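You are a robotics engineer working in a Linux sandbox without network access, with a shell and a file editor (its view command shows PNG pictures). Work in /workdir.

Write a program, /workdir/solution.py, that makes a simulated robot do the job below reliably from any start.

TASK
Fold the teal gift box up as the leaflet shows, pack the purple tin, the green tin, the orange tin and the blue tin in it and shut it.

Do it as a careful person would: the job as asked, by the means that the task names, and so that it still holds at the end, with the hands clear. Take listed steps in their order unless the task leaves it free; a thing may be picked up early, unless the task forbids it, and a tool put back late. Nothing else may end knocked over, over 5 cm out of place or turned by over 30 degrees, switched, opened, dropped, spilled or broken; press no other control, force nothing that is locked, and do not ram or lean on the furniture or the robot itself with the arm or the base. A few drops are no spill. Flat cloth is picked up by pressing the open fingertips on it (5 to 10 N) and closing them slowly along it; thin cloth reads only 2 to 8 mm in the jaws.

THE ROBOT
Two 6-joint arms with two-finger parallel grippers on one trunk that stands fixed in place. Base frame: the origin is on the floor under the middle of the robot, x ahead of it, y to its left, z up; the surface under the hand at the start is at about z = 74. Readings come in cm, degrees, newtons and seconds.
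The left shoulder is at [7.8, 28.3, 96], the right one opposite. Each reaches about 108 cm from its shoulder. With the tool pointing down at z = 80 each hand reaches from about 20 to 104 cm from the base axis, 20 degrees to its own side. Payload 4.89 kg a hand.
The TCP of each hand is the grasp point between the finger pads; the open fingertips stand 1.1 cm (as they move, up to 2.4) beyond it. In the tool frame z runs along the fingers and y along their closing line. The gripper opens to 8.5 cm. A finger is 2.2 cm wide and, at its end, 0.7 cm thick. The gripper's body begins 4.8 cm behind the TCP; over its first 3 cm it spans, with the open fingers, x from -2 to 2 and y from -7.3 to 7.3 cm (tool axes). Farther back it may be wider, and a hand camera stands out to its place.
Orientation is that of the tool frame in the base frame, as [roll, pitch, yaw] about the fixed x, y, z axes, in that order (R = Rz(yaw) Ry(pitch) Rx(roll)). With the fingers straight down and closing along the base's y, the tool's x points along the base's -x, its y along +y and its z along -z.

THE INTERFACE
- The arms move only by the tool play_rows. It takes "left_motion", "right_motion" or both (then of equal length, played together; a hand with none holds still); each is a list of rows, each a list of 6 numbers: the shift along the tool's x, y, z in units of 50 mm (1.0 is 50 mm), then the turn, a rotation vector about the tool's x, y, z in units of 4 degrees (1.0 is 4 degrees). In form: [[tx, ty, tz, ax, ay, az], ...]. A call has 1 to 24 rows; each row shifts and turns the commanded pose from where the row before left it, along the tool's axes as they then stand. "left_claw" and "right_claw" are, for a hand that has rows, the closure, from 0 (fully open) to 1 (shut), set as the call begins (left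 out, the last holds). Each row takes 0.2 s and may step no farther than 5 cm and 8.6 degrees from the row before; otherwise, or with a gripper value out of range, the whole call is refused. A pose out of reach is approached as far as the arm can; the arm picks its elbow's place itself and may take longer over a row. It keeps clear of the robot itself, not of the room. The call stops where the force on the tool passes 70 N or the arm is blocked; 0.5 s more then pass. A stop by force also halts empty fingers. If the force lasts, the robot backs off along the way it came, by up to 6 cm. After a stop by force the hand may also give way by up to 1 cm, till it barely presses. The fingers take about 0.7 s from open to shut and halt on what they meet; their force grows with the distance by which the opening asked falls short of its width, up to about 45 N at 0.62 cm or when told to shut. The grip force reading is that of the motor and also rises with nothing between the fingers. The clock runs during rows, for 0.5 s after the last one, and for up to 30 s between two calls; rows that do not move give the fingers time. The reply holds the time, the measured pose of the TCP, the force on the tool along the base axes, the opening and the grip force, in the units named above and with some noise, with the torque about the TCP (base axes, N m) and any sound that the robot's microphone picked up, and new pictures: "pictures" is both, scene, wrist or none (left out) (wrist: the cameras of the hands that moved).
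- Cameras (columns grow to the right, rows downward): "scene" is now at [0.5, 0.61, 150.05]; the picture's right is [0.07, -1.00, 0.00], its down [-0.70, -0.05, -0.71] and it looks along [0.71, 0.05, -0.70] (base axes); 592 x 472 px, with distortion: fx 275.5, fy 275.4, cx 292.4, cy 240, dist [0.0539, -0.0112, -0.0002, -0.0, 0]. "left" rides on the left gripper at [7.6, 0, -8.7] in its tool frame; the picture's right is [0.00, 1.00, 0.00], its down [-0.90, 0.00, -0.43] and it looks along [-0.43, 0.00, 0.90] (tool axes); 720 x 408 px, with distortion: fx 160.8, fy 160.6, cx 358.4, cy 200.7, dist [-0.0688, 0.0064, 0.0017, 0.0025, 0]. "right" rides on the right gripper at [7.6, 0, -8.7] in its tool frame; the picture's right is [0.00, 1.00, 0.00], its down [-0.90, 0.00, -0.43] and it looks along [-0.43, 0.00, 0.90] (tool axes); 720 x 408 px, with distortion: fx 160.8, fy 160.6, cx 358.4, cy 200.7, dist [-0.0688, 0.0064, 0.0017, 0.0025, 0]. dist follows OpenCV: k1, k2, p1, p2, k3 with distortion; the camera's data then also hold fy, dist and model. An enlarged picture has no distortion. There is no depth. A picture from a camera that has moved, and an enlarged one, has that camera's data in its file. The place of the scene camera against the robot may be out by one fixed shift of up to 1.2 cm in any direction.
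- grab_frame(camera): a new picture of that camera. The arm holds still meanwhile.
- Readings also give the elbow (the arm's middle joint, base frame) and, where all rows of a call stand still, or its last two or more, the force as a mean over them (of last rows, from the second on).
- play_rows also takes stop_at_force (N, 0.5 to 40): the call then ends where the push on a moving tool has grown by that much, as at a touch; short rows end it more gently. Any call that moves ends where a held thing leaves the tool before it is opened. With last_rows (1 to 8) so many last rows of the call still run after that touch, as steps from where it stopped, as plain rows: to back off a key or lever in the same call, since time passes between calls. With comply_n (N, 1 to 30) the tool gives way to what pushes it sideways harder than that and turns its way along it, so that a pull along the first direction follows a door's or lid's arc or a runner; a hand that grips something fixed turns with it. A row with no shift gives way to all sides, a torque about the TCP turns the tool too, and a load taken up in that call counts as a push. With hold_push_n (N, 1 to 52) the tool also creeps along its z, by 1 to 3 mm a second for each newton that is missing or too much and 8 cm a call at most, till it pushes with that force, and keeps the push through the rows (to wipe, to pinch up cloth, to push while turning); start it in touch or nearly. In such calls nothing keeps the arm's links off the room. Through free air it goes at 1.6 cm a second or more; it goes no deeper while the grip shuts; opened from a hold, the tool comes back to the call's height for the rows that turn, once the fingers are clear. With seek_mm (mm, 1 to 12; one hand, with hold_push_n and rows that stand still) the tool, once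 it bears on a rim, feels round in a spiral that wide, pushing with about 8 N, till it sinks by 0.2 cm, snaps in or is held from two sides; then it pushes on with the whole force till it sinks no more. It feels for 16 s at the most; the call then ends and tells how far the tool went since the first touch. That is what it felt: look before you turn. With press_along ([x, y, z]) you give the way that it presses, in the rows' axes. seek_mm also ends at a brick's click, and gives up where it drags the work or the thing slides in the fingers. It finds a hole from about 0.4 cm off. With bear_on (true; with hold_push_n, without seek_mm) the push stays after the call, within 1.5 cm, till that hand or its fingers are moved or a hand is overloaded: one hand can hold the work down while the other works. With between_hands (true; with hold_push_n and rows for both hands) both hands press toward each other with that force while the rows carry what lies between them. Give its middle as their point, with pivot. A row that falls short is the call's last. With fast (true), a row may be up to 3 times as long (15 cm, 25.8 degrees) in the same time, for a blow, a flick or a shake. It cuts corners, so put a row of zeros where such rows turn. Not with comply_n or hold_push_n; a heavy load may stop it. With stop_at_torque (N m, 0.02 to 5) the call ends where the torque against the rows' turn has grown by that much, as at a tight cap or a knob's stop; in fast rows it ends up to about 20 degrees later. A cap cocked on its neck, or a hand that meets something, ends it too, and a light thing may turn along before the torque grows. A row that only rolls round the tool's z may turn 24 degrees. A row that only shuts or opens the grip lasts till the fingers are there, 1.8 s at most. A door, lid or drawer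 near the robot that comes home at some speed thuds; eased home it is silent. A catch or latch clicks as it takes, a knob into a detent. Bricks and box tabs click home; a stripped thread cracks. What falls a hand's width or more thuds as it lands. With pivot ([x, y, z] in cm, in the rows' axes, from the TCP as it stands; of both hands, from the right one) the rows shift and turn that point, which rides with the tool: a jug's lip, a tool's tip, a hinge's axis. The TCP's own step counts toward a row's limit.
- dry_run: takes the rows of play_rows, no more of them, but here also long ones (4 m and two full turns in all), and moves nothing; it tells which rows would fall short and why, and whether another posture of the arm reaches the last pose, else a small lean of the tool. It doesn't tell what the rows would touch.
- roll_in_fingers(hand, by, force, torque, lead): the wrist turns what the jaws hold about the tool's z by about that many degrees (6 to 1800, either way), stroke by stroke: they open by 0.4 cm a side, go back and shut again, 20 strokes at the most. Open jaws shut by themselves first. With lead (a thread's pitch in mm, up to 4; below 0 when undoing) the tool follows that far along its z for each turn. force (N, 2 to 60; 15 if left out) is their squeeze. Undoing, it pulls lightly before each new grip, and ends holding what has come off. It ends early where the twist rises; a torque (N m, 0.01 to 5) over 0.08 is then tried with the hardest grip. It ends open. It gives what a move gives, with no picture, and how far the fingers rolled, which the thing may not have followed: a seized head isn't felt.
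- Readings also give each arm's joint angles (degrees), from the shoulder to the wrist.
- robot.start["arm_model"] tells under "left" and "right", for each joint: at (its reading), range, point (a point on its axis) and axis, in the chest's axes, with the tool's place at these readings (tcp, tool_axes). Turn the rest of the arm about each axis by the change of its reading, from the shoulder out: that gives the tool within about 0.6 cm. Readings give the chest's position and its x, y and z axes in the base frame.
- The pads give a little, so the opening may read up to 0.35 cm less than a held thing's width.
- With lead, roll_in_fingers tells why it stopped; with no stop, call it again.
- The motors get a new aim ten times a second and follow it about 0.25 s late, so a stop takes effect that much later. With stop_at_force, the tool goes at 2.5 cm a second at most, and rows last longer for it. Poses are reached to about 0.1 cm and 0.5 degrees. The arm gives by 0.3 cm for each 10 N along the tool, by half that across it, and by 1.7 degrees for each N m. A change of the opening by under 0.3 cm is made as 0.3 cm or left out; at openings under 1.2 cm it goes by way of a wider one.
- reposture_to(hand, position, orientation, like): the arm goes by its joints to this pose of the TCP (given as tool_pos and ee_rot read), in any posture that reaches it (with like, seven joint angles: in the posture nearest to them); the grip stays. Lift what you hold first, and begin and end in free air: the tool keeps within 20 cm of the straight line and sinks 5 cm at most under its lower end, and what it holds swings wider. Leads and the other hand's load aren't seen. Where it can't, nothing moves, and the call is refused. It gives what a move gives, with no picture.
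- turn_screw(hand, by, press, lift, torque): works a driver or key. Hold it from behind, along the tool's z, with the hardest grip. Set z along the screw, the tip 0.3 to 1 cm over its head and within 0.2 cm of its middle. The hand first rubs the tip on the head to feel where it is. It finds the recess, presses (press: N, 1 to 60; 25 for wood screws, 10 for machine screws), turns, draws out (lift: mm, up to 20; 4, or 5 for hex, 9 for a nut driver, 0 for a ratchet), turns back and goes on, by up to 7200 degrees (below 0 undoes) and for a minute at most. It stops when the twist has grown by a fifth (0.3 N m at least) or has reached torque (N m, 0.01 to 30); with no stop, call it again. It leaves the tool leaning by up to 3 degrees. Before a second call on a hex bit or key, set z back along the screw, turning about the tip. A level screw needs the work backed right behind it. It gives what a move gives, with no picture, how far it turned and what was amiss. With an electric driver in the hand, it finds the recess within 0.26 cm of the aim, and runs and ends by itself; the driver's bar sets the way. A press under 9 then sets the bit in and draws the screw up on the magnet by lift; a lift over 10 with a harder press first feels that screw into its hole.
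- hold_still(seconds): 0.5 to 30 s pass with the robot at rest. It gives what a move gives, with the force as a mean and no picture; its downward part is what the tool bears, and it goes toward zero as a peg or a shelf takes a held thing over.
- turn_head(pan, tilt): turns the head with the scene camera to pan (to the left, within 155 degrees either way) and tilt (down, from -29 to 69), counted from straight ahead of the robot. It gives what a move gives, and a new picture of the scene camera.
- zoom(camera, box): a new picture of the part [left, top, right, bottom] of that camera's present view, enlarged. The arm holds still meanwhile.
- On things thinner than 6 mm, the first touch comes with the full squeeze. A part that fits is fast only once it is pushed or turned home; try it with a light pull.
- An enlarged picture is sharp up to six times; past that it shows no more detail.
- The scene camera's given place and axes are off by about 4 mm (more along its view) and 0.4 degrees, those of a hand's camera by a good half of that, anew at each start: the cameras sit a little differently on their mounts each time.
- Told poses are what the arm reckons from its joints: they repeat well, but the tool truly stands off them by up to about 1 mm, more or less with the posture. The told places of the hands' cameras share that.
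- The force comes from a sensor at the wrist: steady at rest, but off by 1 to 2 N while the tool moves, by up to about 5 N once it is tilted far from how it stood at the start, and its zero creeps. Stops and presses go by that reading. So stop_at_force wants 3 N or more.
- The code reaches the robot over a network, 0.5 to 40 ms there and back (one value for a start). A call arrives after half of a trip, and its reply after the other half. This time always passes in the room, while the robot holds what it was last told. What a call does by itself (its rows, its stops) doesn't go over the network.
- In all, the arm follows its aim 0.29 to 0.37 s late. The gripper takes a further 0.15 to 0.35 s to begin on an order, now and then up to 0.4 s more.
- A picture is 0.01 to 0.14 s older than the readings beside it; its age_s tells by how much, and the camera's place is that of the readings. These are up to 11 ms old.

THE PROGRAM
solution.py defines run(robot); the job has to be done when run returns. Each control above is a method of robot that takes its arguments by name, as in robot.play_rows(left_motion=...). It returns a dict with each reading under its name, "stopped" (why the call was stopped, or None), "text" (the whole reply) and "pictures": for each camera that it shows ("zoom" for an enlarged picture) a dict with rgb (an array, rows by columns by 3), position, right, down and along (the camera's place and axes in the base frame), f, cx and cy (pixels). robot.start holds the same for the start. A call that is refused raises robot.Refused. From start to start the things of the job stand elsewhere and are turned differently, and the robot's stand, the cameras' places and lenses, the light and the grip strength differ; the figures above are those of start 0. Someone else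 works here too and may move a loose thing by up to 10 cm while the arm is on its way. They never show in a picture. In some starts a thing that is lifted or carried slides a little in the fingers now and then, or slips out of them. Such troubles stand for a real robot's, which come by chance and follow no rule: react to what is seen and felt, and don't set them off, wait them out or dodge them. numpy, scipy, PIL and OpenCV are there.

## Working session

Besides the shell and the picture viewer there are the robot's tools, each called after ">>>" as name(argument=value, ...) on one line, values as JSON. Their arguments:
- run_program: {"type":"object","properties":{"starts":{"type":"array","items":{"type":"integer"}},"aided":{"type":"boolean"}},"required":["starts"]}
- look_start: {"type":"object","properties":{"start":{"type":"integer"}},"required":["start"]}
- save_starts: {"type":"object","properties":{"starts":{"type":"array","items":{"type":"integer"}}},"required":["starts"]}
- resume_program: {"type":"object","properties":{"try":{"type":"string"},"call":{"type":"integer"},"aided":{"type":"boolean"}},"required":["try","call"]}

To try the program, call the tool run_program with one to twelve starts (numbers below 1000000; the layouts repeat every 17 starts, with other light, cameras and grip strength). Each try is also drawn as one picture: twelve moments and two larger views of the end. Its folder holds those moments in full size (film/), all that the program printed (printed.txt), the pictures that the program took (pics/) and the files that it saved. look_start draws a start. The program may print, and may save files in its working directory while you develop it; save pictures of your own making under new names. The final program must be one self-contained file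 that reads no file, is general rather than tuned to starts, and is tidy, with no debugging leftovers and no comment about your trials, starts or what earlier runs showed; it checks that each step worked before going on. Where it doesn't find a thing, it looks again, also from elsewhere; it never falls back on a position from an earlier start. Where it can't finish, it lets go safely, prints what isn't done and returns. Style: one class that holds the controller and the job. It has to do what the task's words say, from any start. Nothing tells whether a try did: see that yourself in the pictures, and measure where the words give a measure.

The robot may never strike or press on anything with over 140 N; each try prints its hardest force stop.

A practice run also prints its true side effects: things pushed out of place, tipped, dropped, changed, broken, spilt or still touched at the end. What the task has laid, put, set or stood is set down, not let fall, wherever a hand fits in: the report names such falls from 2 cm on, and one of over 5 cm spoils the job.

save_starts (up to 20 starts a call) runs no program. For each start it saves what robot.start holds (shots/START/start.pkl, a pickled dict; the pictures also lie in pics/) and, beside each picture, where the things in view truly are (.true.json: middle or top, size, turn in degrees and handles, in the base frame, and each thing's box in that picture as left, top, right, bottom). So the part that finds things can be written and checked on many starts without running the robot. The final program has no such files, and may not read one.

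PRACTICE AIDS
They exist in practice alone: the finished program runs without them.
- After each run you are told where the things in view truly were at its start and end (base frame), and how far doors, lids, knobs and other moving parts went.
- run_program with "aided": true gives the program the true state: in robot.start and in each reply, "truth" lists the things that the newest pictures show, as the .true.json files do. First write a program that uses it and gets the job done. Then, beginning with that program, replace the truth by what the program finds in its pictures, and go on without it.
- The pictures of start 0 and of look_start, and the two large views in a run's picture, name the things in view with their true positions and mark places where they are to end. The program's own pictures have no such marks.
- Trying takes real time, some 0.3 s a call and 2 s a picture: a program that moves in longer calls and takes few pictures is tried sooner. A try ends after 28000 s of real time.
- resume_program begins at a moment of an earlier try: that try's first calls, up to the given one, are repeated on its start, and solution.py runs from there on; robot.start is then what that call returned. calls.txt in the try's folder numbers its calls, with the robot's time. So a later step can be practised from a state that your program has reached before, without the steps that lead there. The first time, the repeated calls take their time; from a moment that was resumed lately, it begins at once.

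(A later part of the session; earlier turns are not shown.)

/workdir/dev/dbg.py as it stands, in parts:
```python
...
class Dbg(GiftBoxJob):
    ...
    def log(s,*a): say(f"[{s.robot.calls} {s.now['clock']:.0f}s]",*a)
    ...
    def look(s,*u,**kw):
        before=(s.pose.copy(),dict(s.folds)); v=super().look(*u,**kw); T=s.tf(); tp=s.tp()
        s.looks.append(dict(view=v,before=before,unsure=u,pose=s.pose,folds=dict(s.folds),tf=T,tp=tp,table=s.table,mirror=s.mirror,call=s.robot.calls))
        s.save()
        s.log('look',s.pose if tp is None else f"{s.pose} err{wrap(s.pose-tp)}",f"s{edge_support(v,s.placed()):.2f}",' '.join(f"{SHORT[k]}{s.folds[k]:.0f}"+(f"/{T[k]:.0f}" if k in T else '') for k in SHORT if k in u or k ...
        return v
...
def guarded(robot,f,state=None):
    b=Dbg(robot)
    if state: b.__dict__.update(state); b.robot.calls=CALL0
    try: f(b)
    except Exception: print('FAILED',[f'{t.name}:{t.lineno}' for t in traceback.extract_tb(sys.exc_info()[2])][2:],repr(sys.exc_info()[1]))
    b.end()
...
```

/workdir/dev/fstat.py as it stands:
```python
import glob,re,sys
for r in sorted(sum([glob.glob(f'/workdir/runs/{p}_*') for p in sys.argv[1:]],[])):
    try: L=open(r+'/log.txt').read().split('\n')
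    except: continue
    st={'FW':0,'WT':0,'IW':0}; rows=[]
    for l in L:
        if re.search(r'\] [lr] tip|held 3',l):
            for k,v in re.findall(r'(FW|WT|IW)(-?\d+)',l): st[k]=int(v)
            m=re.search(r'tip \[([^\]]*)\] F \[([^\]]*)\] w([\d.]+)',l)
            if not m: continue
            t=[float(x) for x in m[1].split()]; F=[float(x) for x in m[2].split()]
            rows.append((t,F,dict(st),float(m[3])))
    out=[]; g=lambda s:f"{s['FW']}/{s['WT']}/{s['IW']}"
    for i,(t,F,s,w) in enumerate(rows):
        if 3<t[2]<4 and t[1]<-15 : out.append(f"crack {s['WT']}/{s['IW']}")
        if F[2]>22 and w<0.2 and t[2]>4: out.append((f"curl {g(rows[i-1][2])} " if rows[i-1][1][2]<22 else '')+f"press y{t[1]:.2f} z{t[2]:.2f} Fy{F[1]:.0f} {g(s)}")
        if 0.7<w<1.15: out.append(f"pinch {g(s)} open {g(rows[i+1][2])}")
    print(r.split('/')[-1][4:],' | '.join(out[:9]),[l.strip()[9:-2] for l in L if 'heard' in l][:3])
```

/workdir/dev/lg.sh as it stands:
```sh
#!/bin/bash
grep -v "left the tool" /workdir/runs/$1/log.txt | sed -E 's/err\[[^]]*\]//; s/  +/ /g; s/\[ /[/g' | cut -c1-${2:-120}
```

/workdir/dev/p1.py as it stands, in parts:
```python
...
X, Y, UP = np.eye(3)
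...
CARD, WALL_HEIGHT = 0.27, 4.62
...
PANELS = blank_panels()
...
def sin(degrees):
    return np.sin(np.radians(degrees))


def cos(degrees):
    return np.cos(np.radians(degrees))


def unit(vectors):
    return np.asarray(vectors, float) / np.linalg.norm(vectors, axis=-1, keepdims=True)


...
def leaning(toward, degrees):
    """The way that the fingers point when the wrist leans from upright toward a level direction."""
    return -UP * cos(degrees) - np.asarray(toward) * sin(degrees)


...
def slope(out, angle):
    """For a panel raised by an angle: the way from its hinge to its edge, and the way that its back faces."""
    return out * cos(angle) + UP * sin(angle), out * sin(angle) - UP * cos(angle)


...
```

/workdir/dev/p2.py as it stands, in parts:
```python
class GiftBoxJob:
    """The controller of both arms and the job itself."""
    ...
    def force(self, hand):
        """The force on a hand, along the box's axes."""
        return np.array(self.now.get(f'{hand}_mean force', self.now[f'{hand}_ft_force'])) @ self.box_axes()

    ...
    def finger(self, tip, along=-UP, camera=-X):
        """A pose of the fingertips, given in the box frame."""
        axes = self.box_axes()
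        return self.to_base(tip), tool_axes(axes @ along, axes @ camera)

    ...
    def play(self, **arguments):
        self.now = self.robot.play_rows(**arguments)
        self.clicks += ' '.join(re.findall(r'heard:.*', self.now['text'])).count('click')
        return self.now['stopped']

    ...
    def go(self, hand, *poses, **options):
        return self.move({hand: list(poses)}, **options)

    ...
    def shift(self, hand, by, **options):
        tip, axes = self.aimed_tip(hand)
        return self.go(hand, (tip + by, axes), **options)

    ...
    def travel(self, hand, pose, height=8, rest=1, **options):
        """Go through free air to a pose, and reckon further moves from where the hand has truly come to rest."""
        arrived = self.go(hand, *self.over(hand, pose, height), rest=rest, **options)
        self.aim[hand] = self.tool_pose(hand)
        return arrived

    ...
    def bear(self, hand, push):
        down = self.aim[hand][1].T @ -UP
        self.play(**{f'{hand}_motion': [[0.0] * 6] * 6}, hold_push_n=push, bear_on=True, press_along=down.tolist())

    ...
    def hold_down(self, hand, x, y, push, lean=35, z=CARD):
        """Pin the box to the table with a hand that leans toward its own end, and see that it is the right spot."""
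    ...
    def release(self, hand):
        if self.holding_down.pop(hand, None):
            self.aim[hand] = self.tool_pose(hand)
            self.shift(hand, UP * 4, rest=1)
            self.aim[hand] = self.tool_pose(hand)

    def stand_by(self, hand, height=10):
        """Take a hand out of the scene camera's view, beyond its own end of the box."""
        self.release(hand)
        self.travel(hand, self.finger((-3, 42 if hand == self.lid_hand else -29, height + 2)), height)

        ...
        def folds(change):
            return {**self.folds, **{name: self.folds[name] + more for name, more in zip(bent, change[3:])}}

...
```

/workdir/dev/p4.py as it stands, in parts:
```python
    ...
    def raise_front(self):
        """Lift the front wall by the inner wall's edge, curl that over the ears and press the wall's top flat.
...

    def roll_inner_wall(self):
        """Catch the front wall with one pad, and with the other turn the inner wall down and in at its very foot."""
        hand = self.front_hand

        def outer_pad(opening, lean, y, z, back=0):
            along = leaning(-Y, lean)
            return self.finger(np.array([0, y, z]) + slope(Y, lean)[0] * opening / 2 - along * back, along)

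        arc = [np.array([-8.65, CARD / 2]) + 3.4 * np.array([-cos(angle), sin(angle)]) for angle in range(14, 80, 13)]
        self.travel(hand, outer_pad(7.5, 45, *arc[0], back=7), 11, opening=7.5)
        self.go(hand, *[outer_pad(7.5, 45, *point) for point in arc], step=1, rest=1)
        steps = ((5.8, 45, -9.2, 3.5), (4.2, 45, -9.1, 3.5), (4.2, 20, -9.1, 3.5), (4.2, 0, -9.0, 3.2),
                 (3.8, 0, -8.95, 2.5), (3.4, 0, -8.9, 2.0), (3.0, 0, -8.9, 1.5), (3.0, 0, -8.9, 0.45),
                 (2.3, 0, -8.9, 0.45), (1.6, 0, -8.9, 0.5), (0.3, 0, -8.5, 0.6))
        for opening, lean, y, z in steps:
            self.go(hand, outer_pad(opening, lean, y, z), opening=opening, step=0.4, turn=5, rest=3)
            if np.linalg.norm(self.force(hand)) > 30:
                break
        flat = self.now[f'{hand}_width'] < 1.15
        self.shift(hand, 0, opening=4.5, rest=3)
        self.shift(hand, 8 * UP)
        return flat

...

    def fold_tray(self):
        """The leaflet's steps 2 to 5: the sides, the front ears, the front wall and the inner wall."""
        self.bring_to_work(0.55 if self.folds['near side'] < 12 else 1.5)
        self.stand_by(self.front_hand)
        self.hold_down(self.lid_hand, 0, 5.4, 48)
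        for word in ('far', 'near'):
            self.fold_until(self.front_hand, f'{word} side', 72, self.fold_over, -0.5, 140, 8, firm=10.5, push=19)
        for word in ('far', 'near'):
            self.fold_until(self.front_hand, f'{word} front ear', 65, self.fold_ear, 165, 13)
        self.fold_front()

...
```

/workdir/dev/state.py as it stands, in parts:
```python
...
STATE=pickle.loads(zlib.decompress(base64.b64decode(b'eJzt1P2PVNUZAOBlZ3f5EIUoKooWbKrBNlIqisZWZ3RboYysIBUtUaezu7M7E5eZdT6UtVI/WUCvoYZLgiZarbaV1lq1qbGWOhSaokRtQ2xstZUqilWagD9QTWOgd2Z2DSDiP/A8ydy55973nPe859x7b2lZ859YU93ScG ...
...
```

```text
truly, at the start (base frame, cm): teal gift box middle [76.9, -22.6, 74.1], turned -2.0 degrees; purple tin middle [64.5, -40.5, 75.1], turned 178.0 degrees; teal gift box inside top [76.9, -22.4, 74.3], turned -2.0 degrees; green tin middle [85.1, 28.3, 75.1], turned -171.0 degrees; orange tin middle [88.0, -47.3, 75.1], turned 124.0 degrees; blue tin middle [68.3, 15.5, 75.1], turned -41.0 degrees; teal gift box left front ear middle [66.3, -33.3, 74.1], turned to -0.0 degrees (shut 90.0, open 0.0); teal gift box inner wall middle [76.5, -38.4, 74.1], turned to 0.0 degrees (shut 90.0, open 0.0); teal gift box wall top middle [76.5, -35.9, 74.1], turned to -0.0 degrees (shut 90.0, open 0.0); teal gift box front wall middle [76.6, -33.4, 74.1], turned to -0.0 degrees (shut 90.0, open 0.0); teal gift box left side middle [66.6, -22.3, 74.1], turned to 0.0 degrees (shut 90.0, open 0.0); teal gift box right front ear middle [86.9, -34.0, 74.1], turned to -0.0 degrees (shut 90.0, open 0.0); teal gift box left lid wing middle [68.2, -0.9, 74.1], turned to 0.0 degrees (shut 90.0, open 0.0); teal gift box right side middle [87.2, -22.9, 74.1], turned to 0.0 degrees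 (shut 90.0, open 0.0); teal gift box lid flap middle [77.9, 8.4, 74.1], turned to 0.0 degrees (shut 90.0, open 0.0); teal gift box left back ear middle [67.0, -11.5, 74.1], turned to 0.0 degrees (shut 90.0, open 0.0)
truly, at the end (base frame, cm): teal gift box middle [76.2, -6.9, 74.1], turned -3.0 degrees; purple tin middle [64.5, -40.5, 75.1], turned 178.0 degrees; teal gift box inside top [76.2, -6.7, 74.3], turned -3.0 degrees; green tin middle [89.9, 30.9, 75.1], turned -174.0 degrees; orange tin middle [88.0, -47.3, 75.1], turned 124.0 degrees; blue tin middle [69.9, 35.0, 75.1], turned -23.0 degrees; teal gift box back wall middle [76.7, 3.9, 74.2], turned to 0.6 degrees (shut 90.0, open 0.0); teal gift box right back ear middle [84.9, 3.4, 76.3], turned to -0.5 degrees (shut 90.0, open 0.0); teal gift box left side middle [68.0, -6.5, 76.3], turned to 89.1 degrees (shut 90.0, open 0.0); teal gift box left back ear middle [68.2, 4.2, 76.3], turned to -8.6 degrees (shut 90.0, open 0.0); teal gift box right side middle [84.4, -7.3, 76.3], turned to 89.1 degrees (shut 90.0, open 0.0); teal gift box inner wall middle [75.8, -14.9, 76.3], turned to 89.2 degrees (shut 90.0, open 0.0); teal gift box wall top middle [75.8, -15.2, 78.5], turned to 89.9 degrees (shut 90.0, open 0.0); teal gift box front wall middle [75.8, -15.6, 76.3], turned to 89.3 degrees (shut 90.0, open 0.0); teal gift box left front ear middle [70.3, -15.0, 76.3], turned to 89.5 degrees (shut 90.0, open 0.0); teal gift box right front ear middle [81.2, -15.5, 76.3], turned to 89.5 degrees (shut 90.0, open 0.0)
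truly, parts that move: teal gift box left front ear turns from 90 (shut) to 0 (open) degrees: -0 at the start, -21.8 to 158.8 on the way, 89.5 at the end; teal gift box inner wall turns from 90 (shut) to 0 (open) degrees: 0 at the start, 0 to 109 on the way, 89.2 at the end; teal gift box wall top turns from 90 (shut) to 0 (open) degrees: -0 at the start, -0 to 97.6 on the way, 89.9 at the end; teal gift box front wall turns from 90 (shut) to 0 (open) degrees: -0 at the start, -0.2 to 93.9 on the way, 89.3 at the end; teal gift box left side turns from 90 (shut) to 0 (open) degrees: 0 at the start, 0 to 143.8 on the way, 89.1 at the end; teal gift box right front ear turns from 90 (shut) to 0 (open) degrees: -0 at the start, -11.9 to 159.3 on the way, 89.5 at the end; teal gift box left lid wing turns from 90 (shut) to 0 (open) degrees: 0 at the start, 0 to 0.2 on the way, 0.2 at the end; teal gift box right side turns from 90 (shut) to 0 (open) degrees: 0 at the start, 0 to 140.1 on the way, 89.1 at the end
FAILED ['run:1513', 'attempt:1577', 'attempt:1495', '_stop:1628'] SystemError()
nS89 fS89 nFe90 fFe90 FW89 WT90 IW89 nBe-9

start 47: the program ran to its end; ended at 338 s after 165 calls; force stops 0; side effects: wj box is still touched; picture: runs/128_start47/film.png
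truly, at the start (base frame, cm): teal gift box middle [75.9, 4.2, 74.1], turned -13.0 degrees; purple tin middle [68.2, -19.3, 75.1], turned 40.0 degrees; teal gift box inside top [76.0, 4.4, 74.3], turned -13.0 degrees; green tin middle [84.0, 48.2, 75.1], turned 36.0 degrees; orange tin middle [76.5, -24.8, 75.1], turned 121.0 degrees; blue tin middle [71.9, 40.9, 75.1], turned -109.0 degrees; teal gift box left lid wing middle [71.6, 27.2, 74.1], turned to 0.0 degrees (shut 90.0, open 0.0); teal gift box left back ear middle [68.3, 17.0, 74.1], turned to 0.0 degrees (shut 90.0, open 0.0); teal gift box left front ear middle [63.4, -4.2, 74.1], turned to -0.0 degrees (shut 90.0, open 0.0); teal gift box lid middle [80.6, 24.8, 74.1], turned to 0.0 degrees (shut 90.0, open 0.0); teal gift box inner wall middle [72.4, -11.1, 74.1], turned to 0.0 degrees (shut 90.0, open 0.0); teal gift box left side middle [65.9, 6.5, 74.1], turned to 0.0 degrees (shut 90.0, open 0.0); teal gift box back wall middle [78.3, 14.8, 74.1], turned to -0.0 degrees (shut 90.0, open 0.0); teal gift box wall top middle [72.9, -8.8, 74.1], turned to 0.0 degrees (shut 90.0, open 0.0); teal gift box lid flap middle [82.8, 34.4, 74.1], turned to 0.0 degrees (shut 90.0, open 0.0); teal gift box front wall middle [73.5, -6.3, 74.1], turned to -0.0 degrees (shut 90.0, open 0.0)
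truly, at the end (base frame, cm): teal gift box middle [71.3, -7.1, 74.1], turned 1.0 degrees; purple tin middle [68.6, -33.1, 75.1], turned 28.0 degrees; teal gift box inside top [71.3, -6.9, 74.3], turned 1.0 degrees; orange tin middle [78.7, -33.0, 75.1], turned 114.0 degrees; teal gift box back wall middle [71.2, 3.8, 74.2], turned to 0.6 degrees (shut 90.0, open 0.0); teal gift box left back ear middle [63.0, 3.6, 76.3], turned to -0.6 degrees (shut 90.0, open 0.0); teal gift box right back ear middle [79.4, 3.8, 76.3], turned to -0.5 degrees (shut 90.0, open 0.0); teal gift box left side middle [63.1, -7.1, 76.3], turned to 89.2 degrees (shut 90.0, open 0.0); teal gift box right side middle [79.5, -7.0, 76.3], turned to 89.2 degrees (shut 90.0, open 0.0); teal gift box inner wall middle [71.4, -15.0, 76.3], turned to 88.5 degrees (shut 90.0, open 0.0); teal gift box wall top middle [71.4, -15.4, 78.5], turned to 90.5 degrees (shut 90.0, open 0.0); teal gift box front wall middle [71.4, -15.8, 76.3], turned to 89.3 degrees (shut 90.0, open 0.0); teal gift box left front ear middle [65.9, -15.5, 76.3], turned to 89.5 degrees (shut 90.0, open 0.0); teal gift box right front ear middle [76.8, -15.4, 76.3], turned to 89.5 degrees (shut 90.0, open 0.0); teal gift box lid middle [71.1, 14.1, 74.2], turned to -0.6 degrees (shut 90.0, open 0.0); teal gift box left lid wing middle [61.7, 14.3, 74.2], turned to 0.1 degrees (shut 90.0, open 0.0)
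truly, parts that move: teal gift box left lid wing turns from 90 (shut) to 0 (open) degrees: 0 at the start, 0 to 0.1 on the way, 0.1 at the end; teal gift box left back ear turns from 90 (shut) to 0 (open) degrees: 0 at the start, -13.3 to 0.6 on the way, -0.6 at the end; teal gift box left front ear turns from 90 (shut) to 0 (open) degrees: -0 at the start, -13.4 to 159.8 on the way, 89.5 at the end; teal gift box lid turns from 90 (shut) to 0 (open) degrees: 0 at the start, -0.6 to 0.1 on the way, -0.6 at the end; teal gift box inner wall turns from 90 (shut) to 0 (open) degrees: 0 at the start, 0 to 108.5 on the way, 88.5 at the end; teal gift box left side turns from 90 (shut) to 0 (open) degrees: 0 at the start, 0 to 140.8 on the way, 89.2 at the end; teal gift box back wall turns from 90 (shut) to 0 (open) degrees: -0 at the start, -0.1 to 0.6 on the way, 0.6 at the end; teal gift box wall top turns from 90 (shut) to 0 (open) degrees: 0 at the start, 0 to 97.7 on the way, 90.5 at the end
FAILED ['run:1513', 'attempt:1577', 'attempt:1495', '_stop:1628'] SystemError()
nS89 fS89 nFe90 fFe90 FW89 WT90 IW88
```

```bash
cd /workdir; cp dev/old/final_v3.py solution.py; python3 dev/fstat.py 128 | cut -c1-420
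```

```text
start224 crack 18/35 | curl 95/28/33 press y-8.35 z4.92 Fy4 93/53/28 | press y-8.97 z4.50 Fy2 82/96/9 | pinch 89/71/109 open 89/77/102 ['click, click']
start257 crack 20/32 | curl 95/30/30 press y-8.39 z4.57 Fy1 90/87/8 | press y-8.99 z4.51 Fy-0 81/96/8 | pinch 90/71/109 open 90/76/102 ['click, click']
start337 crack 17/36 | curl 95/29/34 press y-8.50 z4.51 Fy0 86/94/13 | press y-8.83 z4.52 Fy5 81/94/10 | pinch 89/71/109 open 89/76/103 ['click, click']
start37 crack 17/36 | curl 93/30/36 press y-8.57 z4.49 Fy-2 86/94/15 | press y-9.02 z4.49 Fy2 80/96/8 | pinch 90/71/109 open 90/78/100 ['click, click']
start39 crack 16/38 | curl 94/30/36 press y-8.54 z4.52 Fy-3 84/94/14 | press y-8.93 z4.50 Fy3 79/96/8 | pinch 89/70/110 open 89/77/102 ['click, click']
start40 crack 19/33 | curl 94/31/31 press y-8.51 z4.55 Fy0 87/91/13 | press y-8.94 z4.54 Fy3 81/95/10 | pinch 89/72/108 open 89/79/100 ['click, click']
start42 crack 20/31 | curl 93/31/29 press y-8.45 z4.55 Fy2 89/88/9 | press y-8.99 z4.49 Fy3 82/95/9 | pinch 90/71/108 open 90/74/105 ['click, click']
start45 crack 18/36 | curl 95/27/36 press y-8.44 z4.56 Fy1 87/90/12 | press y-8.75 z4.52 Fy5 83/95/12 | pinch 89/69/110 open 89/71/108 ['click, click']
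start46 crack 17/36 | curl 94/28/34 press y-8.48 z4.56 Fy-1 86/92/12 | press y-8.87 z4.54 Fy4 81/95/12 | pinch 89/71/109 open 89/76/102 ['click, click']
start47 crack 16/39 | curl 94/25/39 press y-8.50 z4.59 Fy1 88/88/11 | press y-8.94 z4.57 Fy4 82/95/11 | pinch 90/72/108 open 90/78/101 ['click, click']
```

```bash
cd /workdir; mkdir -p dev/old/v6; cp dev/p?.py dev/old/v6/; dev/lg.sh 125_start37 150 | awk -F'[][ ]' '$2>=140 && $2<=160' | cut -c1-130; ls runs/125_start37/state1[56]* runs/123_start43/state1[3-6]*; grep -n "def leaning" -A4 dev/p1.py; grep -n "def tool_axes" -A6 dev/p1.py;  grep -n "def slope" -A5 dev/p1.py
```

```text
[140 306s] r tip [0.04 -7.10 2.65] F [1.13 -3.19 7.56] w4.13 nFe91 fFe91 WT35 IW88
[141 308s] r tip [0.02 -7.20 2.06] F [2.70 -1.28 2.14] w3.71 nFe89 fFe89 FW86 IW99
[144 312s] r tip [0.03 -7.44 1.58] F [1.99 -0.93 2.30] w2.87 nFe91 fFe91 FW89 WT57 IW91
[145 314s] r tip [0.01 -7.43 0.45] F [-0.17 -0.92 2.13] w2.87 WT64 IW87
[146 316s] r tip [0.06 -7.78 0.45] F [0.22 -1.70 0.36] w2.27 IW96
[147 318s] r tip [-0.07 -8.09 0.46] F [1.02 -0.53 -0.02] w1.50 WT66 IW105
[148 320s] r tip [-0.02 -8.38 0.54] F [-0.24 -0.83 -1.30] w0.91 nS88 fS88 WT69 IW111
[149 322s] r tip [-0.03 -8.37 0.63] F [0.40 0.91 0.51] w4.55 FW87 WT64 IW88
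runs/123_start43/state145.pkl
runs/123_start43/state164.pkl
runs/125_start37/state161.pkl
125:def leaning(toward, degrees):
126-    """The way that the fingers point when the wrist leans from upright toward a level direction."""
127-    return -UP * cos(degrees) - np.asarray(toward) * sin(degrees)
128-
129-
118:def tool_axes(along, camera_side):
119-    """The tool's axes for fingers that point `along`, with the hand camera toward `camera_side`."""
120-    z = unit(along)
121-    x = unit(camera_side - z * (z @ camera_side))
122-    return np.column_stack([x, np.cross(z, x), z])
123-
124-
206:def slope(out, angle):
207-    """For a panel raised by an angle: the way from its hinge to its edge, and the way that its back faces."""
208-    return out * cos(angle) + UP * sin(angle), out * sin(angle) - UP * cos(angle)
209-
210-
211-def beside(hinge, out, angle, length, overlap=1.2):
```

```bash
cd /workdir/dev; python3 st.py 123_start43 145; ./lg.sh 123_start43 | grep -E "^\[14[0-9] " | cut -c1-120; cat > x2.py <<'E'
def roll2(s,x,last=0.3):
    self=s; hand = self.front_hand
    def outer_pad(opening, lean, y, z, back=0):
        along = leaning(-Y, lean)
        return self.finger(np.array([x, y, z]) + slope(Y, lean)[0] * opening / 2 - along * back, along)
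    arc = [np.array([-8.65, CARD / 2]) + 3.4 * np.array([-cos(angle), sin(angle)]) for angle in range(14, 80, 13)]
    self.travel(hand, outer_pad(7.5, 45, *arc[0], back=7), 11, opening=7.5)
    self.go(hand, *[outer_pad(7.5, 45, *point) for point in arc], step=1, rest=1)
    steps = ((5.8, 45, -9.2, 3.5), (4.2, 45, -9.1, 3.5), (4.2, 20, -9.1, 3.5), (4.2, 0, -9.0, 3.2),
             (3.8, 0, -8.95, 2.5), (3.4, 0, -8.9, 2.0), (3.0, 0, -8.9, 1.5), (3.0, 0, -8.9, 0.45),
             (2.3, 0, -8.9, 0.45), (1.6, 0, -8.9, 0.5), (last, 0, -8.35-last/2, 0.6))
    for opening, lean, y, z in steps:
        self.go(hand, outer_pad(opening, lean, y, z), opening=opening, step=0.4, turn=5, rest=3)
def help_(s):
    hand=s.lid_hand
    side=unit([-1,0.5,0])
    def on_top(z): return s.finger((-6,-8.3,z),leaning(side,30),Y)
    s.release(hand)
    s.travel(hand,on_top(6.2),8,opening=0,rest=2)
    for z in (4.4,3.8,3.2,2.7):
        s.go(hand,on_top(z),step=0.3,rest=4)
        s.log(s.now[s.front_hand+'_width'],s.now[s.front_hand+'_finger_force'],s.force(s.front_hand))
        if s.clicks>=2: break
    s.go(hand,on_top(7),step=1)
    s.stand_by(hand)
    s.shift(s.front_hand,0,opening=4.5,rest=3)
    s.shift(s.front_hand,8*UP,rest=1)
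E
cat > r.py <<'E'
def _play(s,**a):
    fr=sys._getframe(1); n=[]
    while fr: n.append(fr.f_code.co_name); fr=fr.f_back
    return GiftBoxJob.play(s,**a,pictures='scene' if 'help_' in n else 'none')
Dbg.play=_play
def run(robot):
    def f(s):
        s.now=robot.start
        s.verbose=('help_',)
        roll2(s,4.5)
        help_(s)
    guarded(robot,f,STATE)
E
./mk.sh p1.py p2.py p3.py p4.py dbg.py state.py x2.py r.py
```

```text
[145 307s] look [71.17 7.11 271.97] s0.81 FW57/61 WT36/7 IW26/56
[146 311s] l tip [0.06 -14.28 8.58] F [-1.76 -1.06 0.20] w7.52 nS74 fS74 FW61 WT3 IW56
[147 315s] l tip [-0.04 -6.66 6.06] F [-2.31 -2.68 -1.70] w7.55 FW82
[148 317s] l tip [0.00 -7.18 5.52] F [-1.59 -1.80 0.46] w5.76 FW84
[149 319s] l tip [-0.04 -7.91 4.99] F [-3.00 -7.43 0.99] w4.80 FW76 WT-7 IW81
```

>>> resume_program(try="123_start43", call=145, aided=true)

```text
start 43: the program ran to its end; ended at 359 s after 24 calls; force stops 0; side effects: wj box front is still touched; wj box inner is still touched; picture: runs/129_start43/film.png
truly, at the start (base frame, cm): teal gift box middle [73.8, 3.3, 74.1], turned 172.0 degrees; purple tin middle [80.6, -37.0, 75.1], turned 118.0 degrees; teal gift box inside top [73.8, 3.1, 74.3], turned 172.0 degrees; green tin middle [77.3, 30.3, 75.1], turned -110.0 degrees; orange tin middle [68.4, -39.8, 75.1], turned 86.0 degrees; blue tin middle [95.5, 27.4, 75.1], turned -130.0 degrees; teal gift box right lid wing middle [61.6, -16.6, 74.1], turned to 0.0 degrees (shut 90.0, open 0.0); teal gift box lid flap middle [69.5, -27.4, 74.1], turned to 0.0 degrees (shut 90.0, open 0.0); teal gift box lid middle [70.9, -17.6, 74.1], turned to 0.0 degrees (shut 90.0, open 0.0); teal gift box right back ear middle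 [62.1, -6.0, 74.1], turned to 0.0 degrees (shut 90.0, open 0.0); teal gift box right front ear middle [65.1, 15.6, 74.1], turned to -0.0 degrees (shut 90.0, open 0.0); teal gift box back wall middle [72.3, -7.4, 74.1], turned to -0.0 degrees (shut 90.0, open 0.0); teal gift box left lid wing middle [80.1, -19.2, 74.1], turned to 0.0 degrees (shut 90.0, open 0.0); teal gift box wall top middle [75.6, 16.5, 74.1], turned to -0.0 degrees (shut 90.0, open 0.0); teal gift box inner wall middle [76.0, 18.9, 74.1], turned to 0.0 degrees (shut 90.0, open 0.0); teal gift box front wall middle [75.3, 14.0, 74.1], turned to -0.0 degrees (shut 90.0, open 0.0)
truly, at the end (base frame, cm): teal gift box middle [71.2, 8.0, 80.1], turned -178.0 degrees; purple tin middle [80.6, -37.0, 75.1], turned 118.0 degrees; teal gift box inside top [71.2, 7.9, 80.2], turned -178.0 degrees; green tin middle [78.2, 33.0, 75.1], turned -108.0 degrees; orange tin middle [68.4, -39.8, 75.1], turned 86.0 degrees; blue tin middle [95.5, 27.4, 75.1], turned -130.0 degrees; teal gift box left front ear middle [76.4, 16.1, 84.5], turned to 84.9 degrees (shut 90.0, open 0.0); teal gift box inner wall middle [70.7, 15.4, 86.4], turned to 85.4 degrees (shut 90.0, open 0.0); teal gift box front wall middle [70.7, 17.1, 84.0], turned to 62.4 degrees (shut 90.0, open 0.0); teal gift box wall top middle [70.6, 17.6, 86.4], turned to 29.2 degrees (shut 90.0, open 0.0); teal gift box left side middle [79.5, 7.9, 82.5], turned to 84.2 degrees (shut 90.0, open 0.0); teal gift box right front ear middle [65.1, 15.6, 84.1], turned to 85.9 degrees (shut 90.0, open 0.0); teal gift box right side middle [62.7, 7.3, 81.9], turned to 84.2 degrees (shut 90.0, open 0.0); teal gift box lid flap middle [72.5, -22.4, 74.6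], turned to 0.3 degrees (shut 90.0, open 0.0); teal gift box left back ear middle [79.9, -2.6, 80.2], turned to -0.5 degrees (shut 90.0, open 0.0); teal gift box back wall middle [71.6, -2.5, 77.9], turned to 1.4 degrees (shut 90.0, open 0.0)
truly, parts that move: teal gift box right lid wing turns from 90 (shut) to 0 (open) degrees: 0 at the start, 0 to 0.1 on the way, 0.1 at the end; teal gift box lid flap turns from 90 (shut) to 0 (open) degrees: 0 at the start, 0 to 0.3 on the way, 0.3 at the end; teal gift box lid turns from 90 (shut) to 0 (open) degrees: 0 at the start, -0.6 to 0.1 on the way, -0.6 at the end; teal gift box right back ear turns from 90 (shut) to 0 (open) degrees: 0 at the start, -13.9 to 0.5 on the way, -0.5 at the end; teal gift box right front ear turns from 90 (shut) to 0 (open) degrees: -0 at the start, -14 to 161.9 on the way, 85.9 at the end; teal gift box back wall turns from 90 (shut) to 0 (open) degrees: -0 at the start, -2.1 to 1.4 on the way, 1.4 at the end; teal gift box left lid wing turns from 90 (shut) to 0 (open) degrees: 0 at the start, 0 to 0.1 on the way, 0.1 at the end; teal gift box wall top turns from 90 (shut) to 0 (open) degrees: -0 at the start, -10.2 to 57.9 on the way, 29.2 at the end
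nS84 fS84 nFe86 fFe85 FW62 WT29 IW85
```

```bash
cd /workdir; cp dev/old/final_v3.py solution.py; dev/lg.sh $(ls runs | tail -1) 150; ls runs/$(ls runs | tail -1)/pics | tail -12 | tr '\n' ' '
```

```text
[160 336s] r tip [-0.15 4.28 4.62] F [2.97 -2.10 -0.60] w4.45 nS89 fS89 nFe89 fFe89 FW86 WT-2 IW135 BW-2
[161 339s] r tip [-6.00 -8.27 6.22] F [1.78 -1.68 0.54] w0.00 
[162 342s] r tip [-6.08 -8.31 4.59] F [-2.88 -1.13 4.33] w0.00 
[162 342s] 3.87 30.2 [3.80 -0.38 0.08]
[163 344s] r tip [-6.05 -8.36 4.37] F [-3.34 -0.44 11.49] w0.00 
[163 344s] 3.87 29.4 [4.59 -0.63 0.09]
[164 347s] r tip [-6.01 -8.24 4.15] F [-5.08 2.20 20.76] w0.00 FW91 WT6 IW142
[164 347s] 3.17 20.0 [5.59 -1.86 0.14]
[165 349s] r tip [-5.93 -7.98 3.20] F [-1.97 10.00 16.60] w0.00 WT31 IW133
[165 349s] 1.92 28.9 [3.91 -5.94 1.71]
[167 355s] r tip [-2.85 41.95 12.15] F [0.16 0.64 -0.07] w0.00 WT58 IW121
[168 357s] l tip [4.62 -8.39 0.77] F [0.27 0.11 0.46] w4.56 nS86 fS86 nFe88 fFe87 FW72 WT30 IW88 BW0
[169 359s] l tip [4.50 -8.38 8.74] F [0.59 0.42 0.00] w4.61 nS84 fS84 nFe86 fFe85 FW62 IW85
[169 359s] scores 
[169 359s] end nS84 fS84 nFe86 fFe85 FW62 WT29 IW85
200_scene.json 200_scene.png 201_scene.json 201_scene.png 202_scene.json 202_scene.png 203_scene.json 203_scene.png 204_scene.json 204_scene.png 205_scene.json 205_scene.png 
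```

```bash
cd /workdir/dev; python3 st.py 125_start37 161; ./lg.sh 125_start37 | grep -E "^\[161 " | cut -c1-120; sed -i "s/s.verbose=('help_',)/s.verbose=('help_','roll2')/" r.py; ./mk.sh p1.py p2.py p3.py p4.py dbg.py state.py x2.py r.py
```

```text
[161 346s] look [71.56 -6.65 90.88] s0.83 FW49/50 WT51/44 IW54/62
```

>>> resume_program(try="125_start37", call=161, aided=true)

```text
start 37: the program ran to its end; ended at 395 s after 28 calls; force stops 0; side effects: wj box front is still touched; wj box inner is still touched; picture: runs/130_start37/film.png
truly, at the start (base frame, cm): teal gift box middle [71.8, -8.5, 74.1], turned -13.0 degrees; purple tin middle [61.8, -35.0, 75.1], turned 94.0 degrees; teal gift box inside top [71.8, -8.3, 74.3], turned -13.0 degrees; green tin middle [78.5, 32.1, 75.1], turned -63.0 degrees; orange tin middle [86.6, -34.6, 75.1], turned -85.0 degrees; blue tin middle [89.0, 24.0, 75.1], turned -32.0 degrees; teal gift box inner wall middle [68.1, -23.8, 74.1], turned to 0.0 degrees (shut 90.0, open 0.0); teal gift box wall top middle [68.7, -21.4, 74.1], turned to -0.0 degrees (shut 90.0, open 0.0); teal gift box left front ear middle [59.2, -16.8, 74.1], turned to -0.0 degrees (shut 90.0, open 0.0); teal gift box front wall middle [69.3, -19.0, 74.1], turned to -0.0 degrees (shut 90.0, open 0.0); teal gift box right front ear middle [79.2, -21.6, 74.1], turned to -0.0 degrees (shut 90.0, open 0.0); teal gift box left lid wing middle [67.7, 14.5, 74.1], turned to 0.0 degrees (shut 90.0, open 0.0); teal gift box left back ear middle [64.3, 4.4, 74.1], turned to 0.0 degrees (shut 90.0, open 0.0); teal gift box left side middle [61.8, -6.1, 74.1], turned to 0.0 degrees (shut 90.0, open 0.0); teal gift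 box lid middle [76.7, 12.1, 74.1], turned to 0.0 degrees (shut 90.0, open 0.0); teal gift box right side middle [81.8, -10.9, 74.1], turned to 0.0 degrees (shut 90.0, open 0.0)
truly, at the end (base frame, cm): teal gift box middle [71.6, -6.6, 74.2], turned 1.0 degrees; purple tin middle [61.8, -35.0, 75.1], turned 94.0 degrees; teal gift box inside top [71.6, -6.5, 74.3], turned 1.0 degrees; green tin middle [84.5, 31.1, 75.1], turned -64.0 degrees; orange tin middle [86.6, -34.6, 75.1], turned -85.0 degrees; blue tin middle [89.0, 24.0, 75.1], turned -32.0 degrees; teal gift box right front ear middle [77.2, -14.9, 76.4], turned to 89.6 degrees (shut 90.0, open 0.0); teal gift box inner wall middle [71.7, -14.7, 76.6], turned to 108.5 degrees (shut 90.0, open 0.0); teal gift box front wall middle [71.7, -15.3, 76.3], turned to 90.0 degrees (shut 90.0, open 0.0); teal gift box wall top middle [71.7, -15.0, 78.6], turned to 71.8 degrees (shut 90.0, open 0.0); teal gift box right side middle [79.8, -6.5, 76.3], turned to 88.2 degrees (shut 90.0, open 0.0); teal gift box left front ear middle [66.2, -15.1, 76.4], turned to 89.6 degrees (shut 90.0, open 0.0); teal gift box left side middle [63.3, -6.8, 76.3], turned to 88.2 degrees (shut 90.0, open 0.0); teal gift box right back ear middle [79.6, 4.2, 76.3], turned to -0.3 degrees (shut 90.0, open 0.0); teal gift box back wall middle [71.4, 4.2, 74.2], turned to 0.0 degrees (shut 90.0, open 0.0); teal gift box left back ear middle [63.2, 4.0, 76.3], turned to -0.5 degrees (shut 90.0, open 0.0)
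truly, parts that move: teal gift box inner wall turns from 90 (shut) to 0 (open) degrees: 0 at the start, 0 to 113.9 on the way, 108.5 at the end; teal gift box wall top turns from 90 (shut) to 0 (open) degrees: -0 at the start, -0 to 79.7 on the way, 71.8 at the end; teal gift box left front ear turns from 90 (shut) to 0 (open) degrees: -0 at the start, -0 to 124.5 on the way, 89.6 at the end; teal gift box front wall turns from 90 (shut) to 0 (open) degrees: -0 at the start, -0 to 95.9 on the way, 90 at the end; teal gift box right front ear turns from 90 (shut) to 0 (open) degrees: -0 at the start, -0 to 128.3 on the way, 89.6 at the end; teal gift box left lid wing turns from 90 (shut) to 0 (open) degrees: 0 at the start, 0 to 0 on the way, 0 at the end; teal gift box left back ear turns from 90 (shut) to 0 (open) degrees: 0 at the start, -0.6 to 0 on the way, -0.5 at the end; teal gift box left side turns from 90 (shut) to 0 (open) degrees: 0 at the start, 0 to 90.2 on the way, 88.2 at the end
FAILED ['help_:1655', 'stand_by:691', 'travel:649', 'go:627', 'move:1567', 'move:616'] RuntimeError('a pose is out of reach')
nS88 fS88 nFe90 fFe90 FW90 WT72 IW108
```

```bash
cd /workdir; cp dev/old/final_v3.py solution.py; dev/lg.sh $(ls runs | tail -1) 150 | tail -22; ls runs/$(ls runs | tail -1)/pics | grep png | tail -8 | tr '\n' ' '
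```

```text
[166 358s] r tip [4.56 -7.08 4.21] F [0.83 -3.38 -1.44] w4.20 FW85
[167 360s] r tip [4.53 -6.83 3.25] F [0.11 -1.68 1.45] w4.20 FW88 WT49 IW68
[168 362s] r tip [4.51 -7.01 2.56] F [1.00 -1.35 3.20] w3.71 IW79
[171 366s] r tip [4.55 -7.18 2.14] F [-0.51 -0.69 2.60] w3.36 IW86
[172 368s] r tip [4.52 -7.35 1.59] F [0.11 -0.69 3.51] w3.01 nS86 fS86 WT56 IW91
[173 370s] r tip [4.53 -7.39 0.53] F [1.31 -1.02 2.04] w3.01 nFe90 fFe90 WT63 IW89
[176 373s] r tip [4.51 -7.69 0.43] F [-0.66 2.31 -0.20] w2.27 WT60 IW101
[179 377s] r tip [4.52 -8.06 0.49] F [1.83 2.17 -0.10] w1.65 nS88 fS88 WT63 IW107
[180 379s] r tip [4.54 -8.37 0.47] F [-0.62 0.31 -0.32] w0.91 FW90 WT66 IW114
[182 381s] l tip [-0.23 4.44 4.64] F [1.31 0.48 0.10] w4.44 
[183 383s] l tip [-6.06 -8.33 6.26] F [0.92 -0.98 -0.72] w0.00 
[184 386s] l tip [-6.03 -8.32 4.92] F [-3.10 -1.16 8.65] w0.00 
[184 386s] 0.91 29.1 [4.28 -0.30 0.06]
[185 388s] l tip [-6.03 -8.33 4.88] F [-4.90 0.32 18.49] w0.00 
[185 388s] 0.91 28.7 [4.99 -0.26 0.02]
[186 390s] l tip [-6.05 -8.36 4.83] F [-6.57 2.00 29.24] w0.00 WT68 IW112
[186 390s] 0.91 29.5 [5.83 -0.50 0.05]
[187 392s] l tip [-6.04 -8.37 4.78] F [-7.60 3.35 36.55] w0.00 WT71 IW109
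[187 392s] 0.91 29.6 [6.53 -0.70 0.05]
 ['left hand out of reach, approached as far as the arm can: row 3 (row 3: the arm would meet the other arm; short by 3.1 cm and 6.0 degrees)']
[189 395s] scores 
[189 395s] end nS88 fS88 nFe90 fFe90 FW90 WT72 IW108
220_scene.png 221_scene.png 222_scene.png 223_scene.png 224_scene.png 225_scene.png 226_scene.png 227_scene.png 
```

```bash
cd /workdir/dev; python3 - <<'E'
s=open('p4.py').read()
old=s[s.index('    def roll_inner_wall(self):'):s.index('    def fold_tray(self):')]
new='''    def press_beside_pinch(self):
        """Move the hand that pins the box onto the pinched wall's top, to drive the tabs in as the pinch eases."""
        hand = self.lid_hand
        self.release(hand)
        self.travel(hand, self.finger((-6, -8.3, WALL_HEIGHT + 0.6), leaning(unit([-2, 1, 0]), 30), Y), opening=0)
        self.bear(hand, 40)
        self.holding_down[hand] = 40

    def roll_inner_wall(self, helped):
        """Catch the front wall with one pad, and with the other turn the inner wall down and in at its very foot."""
        hand, x = self.front_hand, 4.5 if helped else 0

        def outer_pad(opening, lean, y, z, back=0):
            along = leaning(-Y, lean)
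            return self.finger(np.array([x, y, z]) + slope(Y, lean)[0] * opening / 2 - along * back, along)

        arc = [np.array([-8.65, CARD / 2]) + 3.4 * np.array([-cos(angle), sin(angle)]) for angle in range(14, 80, 13)]
        self.travel(hand, outer_pad(7.5, 45, *arc[0], back=7), 11, opening=7.5)
        self.go(hand, *[outer_pad(7.5, 45, *point) for point in arc], step=1, rest=1)
        steps = ((5.8, 45, -9.2, 3.5), (4.2, 45, -9.1, 3.5), (4.2, 20, -9.1, 3.5), (4.2, 0, -9.0, 3.2),
                 (3.8, 0, -8.95, 2.5), (3.4, 0, -8.9, 2.0), (3.0, 0, -8.9, 1.5), (3.0, 0, -8.9, 0.45),
                 (2.3, 0, -8.9, 0.45), (1.6, 0, -8.9, 0.5), (0.3, 0, -8.5, 0.6))
        for opening, lean, y, z in steps:
            self.go(hand, outer_pad(opening, lean, y, z), opening=opening, step=0.4, turn=5, rest=3)
            if np.linalg.norm(self.force(hand)) > 30:
                break
        flat = self.now[f'{hand}_width'] < 1.15
        if flat and helped:
            with suppress(RuntimeError):
                self.press_beside_pinch()
        self.shift(hand, 0, opening=4.5, rest=3)
        self.shift(hand, 8 * UP)
        if flat and helped:
            self.stand_by(hand)
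            self.stand_by(self.lid_hand)
        return flat

    def press_tabs_home(self):
        hand = self.front_hand
        for x in (0, -4.5, 4.5):
            self.travel(hand, self.finger((x, -8.35, 5.4)), 7, opening=0, rest=3)
            self.go(hand, self.finger((x, -8.35, 3.0)), step=0.3, rest=4)
            self.go(hand, self.finger((x, -8.35, 6)), step=1)
            if self.clicks >= 2:
                return

    def fold_front(self):
        """Raise the front wall and roll the inner wall in over the ears, until both tabs have clicked."""
        guesses = [{'front wall': wall, 'wall top': min(0.6 * bend, 90), 'inner wall': bend - min(0.6 * bend, 90)}
                   for wall in np.arange(0, 91, 10.0) for bend in np.arange(0, 181, 15.0)]
        pinched = False
        for _ in range(5):
            if self.clicks >= 2:
                return
            if not self.holding_down:
                self.hold_down(self.lid_hand, 0, 5.4, 48)
            with suppress(RuntimeError):
                bend = self.folds['wall top'] + self.folds['inner wall']
                raised = bend > 55 or self.raise_front()
                if bend > 160 or raised and self.roll_inner_wall(helped=pinched):
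                    pinched = True
                    self.press_tabs_home()
            self.stand_by(self.front_hand)
            if self.clicks >= 2:
                self.folds.update({name: 90.0 for name in PANELS
                                   if name in guesses[0] or name.endswith(('side', 'front ear'))})
            self.look(guesses=guesses if self.clicks < 2 else ())
        if self.clicks < 2:
            raise RuntimeError("the inner wall's tabs don't click home")

'''
s=s.replace(old,new)
open('p4.py','w').write(s)
E
cat > r.py <<'E'
def _play(s,**a):
    fr=sys._getframe(1); n=[]
    while fr: n.append(fr.f_code.co_name); fr=fr.f_back
    return GiftBoxJob.play(s,**a,pictures='scene' if 'roll_inner_wall' in n and (s.holding_down.get(s.lid_hand)!=48 or s.opening[s.front_hand]<2) else 'none')
Dbg.play=_play
def run(robot):
    def f(s):
        s.now=robot.start
        s.verbose=('roll_inner_wall',)
        if s.roll_inner_wall(True): s.log('clicks',s.clicks); s.press_tabs_home()
        s.stand_by(s.front_hand); s.robot.grab_frame(camera='scene')
    guarded(robot,f,STATE)
E
python3 st.py 123_start43 164; ./lg.sh 123_start43 | grep -E "^\[164 " | cut -c1-120; ./mk.sh p1.py p2.py p3.py p4.py dbg.py state.py r.py
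```

```text
[164 344s] look [71.20 7.08 272.03] s0.77 FW56/61 WT35/2 IW24/56
```

>>> resume_program(try="123_start43", call=164, aided=true)

```text
start 43: the program ran to its end; ended at 370 s after 13 calls; force stops 0; side effects: wj box is still touched; picture: runs/131_start43/film.png
truly, at the start (base frame, cm): teal gift box middle [73.8, 3.3, 74.1], turned 172.0 degrees; purple tin middle [80.6, -37.0, 75.1], turned 118.0 degrees; teal gift box inside top [73.8, 3.1, 74.3], turned 172.0 degrees; green tin middle [77.3, 30.3, 75.1], turned -110.0 degrees; orange tin middle [68.4, -39.8, 75.1], turned 86.0 degrees; blue tin middle [95.5, 27.4, 75.1], turned -130.0 degrees; teal gift box right lid wing middle [61.6, -16.6, 74.1], turned to 0.0 degrees (shut 90.0, open 0.0); teal gift box lid flap middle [69.5, -27.4, 74.1], turned to 0.0 degrees (shut 90.0, open 0.0); teal gift box lid middle [70.9, -17.6, 74.1], turned to 0.0 degrees (shut 90.0, open 0.0); teal gift box right back ear middle [62.1, -6.0, 74.1], turned to 0.0 degrees (shut 90.0, open 0.0); teal gift box right front ear middle [65.1, 15.6, 74.1], turned to -0.0 degrees (shut 90.0, open 0.0); teal gift box back wall middle [72.3, -7.4, 74.1], turned to -0.0 degrees (shut 90.0, open 0.0); teal gift box left lid wing middle [80.1, -19.2, 74.1], turned to 0.0 degrees (shut 90.0, open 0.0); teal gift box wall top middle [75.6, 16.5, 74.1], turned to -0.0 degrees (shut 90.0, open 0.0); teal gift box inner wall middle [76.0, 18.9, 74.1], turned to 0.0 degrees (shut 90.0, open 0.0); teal gift box front wall middle [75.3, 14.0, 74.1], turned to -0.0 degrees (shut 90.0, open 0.0)
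truly, at the end (base frame, cm): teal gift box middle [71.2, 7.2, 74.1], turned -178.0 degrees; teal gift box inside top [71.2, 7.1, 74.3], turned -178.0 degrees; green tin middle [78.2, 33.0, 75.1], turned -108.0 degrees; blue tin middle [95.5, 27.4, 75.1], turned -130.0 degrees; teal gift box back wall middle [71.5, -3.6, 74.2], turned to 0.8 degrees (shut 90.0, open 0.0); teal gift box right back ear middle [63.0, -3.8, 76.2], turned to -0.5 degrees (shut 90.0, open 0.0); teal gift box left back ear middle [80.0, -3.2, 76.2], turned to -0.4 degrees (shut 90.0, open 0.0); teal gift box right side middle [62.7, 6.9, 76.3], turned to 81.2 degrees (shut 90.0, open 0.0); teal gift box left side middle [79.7, 7.5, 76.3], turned to 81.0 degrees (shut 90.0, open 0.0); teal gift box right front ear middle [65.1, 15.2, 76.7], turned to 93.2 degrees (shut 90.0, open 0.0); teal gift box left front ear middle [76.7, 15.7, 76.7], turned to 91.7 degrees (shut 90.0, open 0.0); teal gift box lid middle [71.9, -13.9, 74.2], turned to -0.8 degrees (shut 90.0, open 0.0); teal gift box front wall middle [70.8, 16.9, 76.0], turned to 61.0 degrees (shut 90.0, open 0.0); teal gift box inner wall middle [70.8, 17.2, 80.4], turned to 57.8 degrees (shut 90.0, open 0.0); teal gift box wall top middle [70.8, 18.1, 78.2], turned to 1.2 degrees (shut 90.0, open 0.0); teal gift box right lid wing middle [62.6, -14.5, 74.2], turned to 0.1 degrees (shut 90.0, open 0.0)
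truly, parts that move: teal gift box right lid wing turns from 90 (shut) to 0 (open) degrees: 0 at the start, 0 to 0.1 on the way, 0.1 at the end; teal gift box lid flap turns from 90 (shut) to 0 (open) degrees: 0 at the start, 0 to 0 on the way, 0 at the end; teal gift box lid turns from 90 (shut) to 0 (open) degrees: 0 at the start, -0.8 to 0 on the way, -0.8 at the end; teal gift box right back ear turns from 90 (shut) to 0 (open) degrees: 0 at the start, -0.6 to 0 on the way, -0.5 at the end; teal gift box right front ear turns from 90 (shut) to 0 (open) degrees: -0 at the start, -0 to 103 on the way, 93.2 at the end; teal gift box back wall turns from 90 (shut) to 0 (open) degrees: -0 at the start, -0 to 0.8 on the way, 0.8 at the end; teal gift box left lid wing turns from 90 (shut) to 0 (open) degrees: 0 at the start, 0 to 0 on the way, 0 at the end; teal gift box wall top turns from 90 (shut) to 0 (open) degrees: -0 at the start, -12.8 to 2.9 on the way, 1.2 at the end
nS81 fS81 nFe93 fFe92 FW61 IW58
```

```bash
cd /workdir; cp dev/old/final_v3.py solution.py; dev/lg.sh $(ls runs | tail -1) 150 | tail -24
```

```text
[165 346s] l tip [4.49 -14.27 8.50] F [-1.97 -0.97 -0.10] w7.55 nS76 fS76 nFe93 fFe92 FW61 IW56
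[166 350s] l tip [4.45 -6.64 6.08] F [-1.83 -1.97 -1.20] w7.55 FW82
[167 352s] l tip [4.51 -7.16 5.55] F [-2.27 -1.94 0.30] w5.79 FW84
[168 354s] l tip [4.55 -8.08 4.87] F [-2.02 -10.18 -0.23] w4.99 FW71 WT-13 IW86
[169 356s] l tip [4.57 -7.30 4.09] F [3.56 -5.08 0.09] w4.67 FW79 WT-4 IW94
[170 358s] l tip [4.55 -6.81 3.43] F [2.15 1.36 4.33] w4.51 nS79 fS78 nFe103 fFe102 FW88 WT1 IW96
[171 361s] l tip [4.56 -6.94 3.37] F [-2.36 2.12 17.95] w4.51 IW98
[172 363s] l tip [4.56 -7.03 3.29] F [-4.78 2.01 25.87] w4.51 nFe100 fFe98 FW86 IW100
[173 364s] l tip [4.58 -6.99 3.02] F [-5.48 6.21 31.08] w4.48 nS81 fS81 IW102
[174 366s] l tip [4.51 -7.40 1.50] F [0.16 -0.52 0.54] w4.48 nFe93 fFe92 FW81 IW58
[177 370s] scores 
[177 370s] end nS81 fS81 nFe93 fFe92 FW61 IW58
```

```bash
cd /workdir/dev; python3 - <<'E'
s=open('p4.py').read()
s=s.replace("""        hand, x = self.front_hand, 4.5 if helped else 0

        def outer_pad(opening, lean, y, z, back=0):
            along = leaning(-Y, lean)
""","""        hand = self.front_hand

        def outer_pad(opening, lean, y, z, back=0):
            along, x = leaning(-Y, lean), 4.5 if helped and opening < 2.5 else 0
""")
open('p4.py','w').write(s)
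E
./mk.sh p1.py p2.py p3.py p4.py dbg.py state.py r.py
```

```text
(no output)
```

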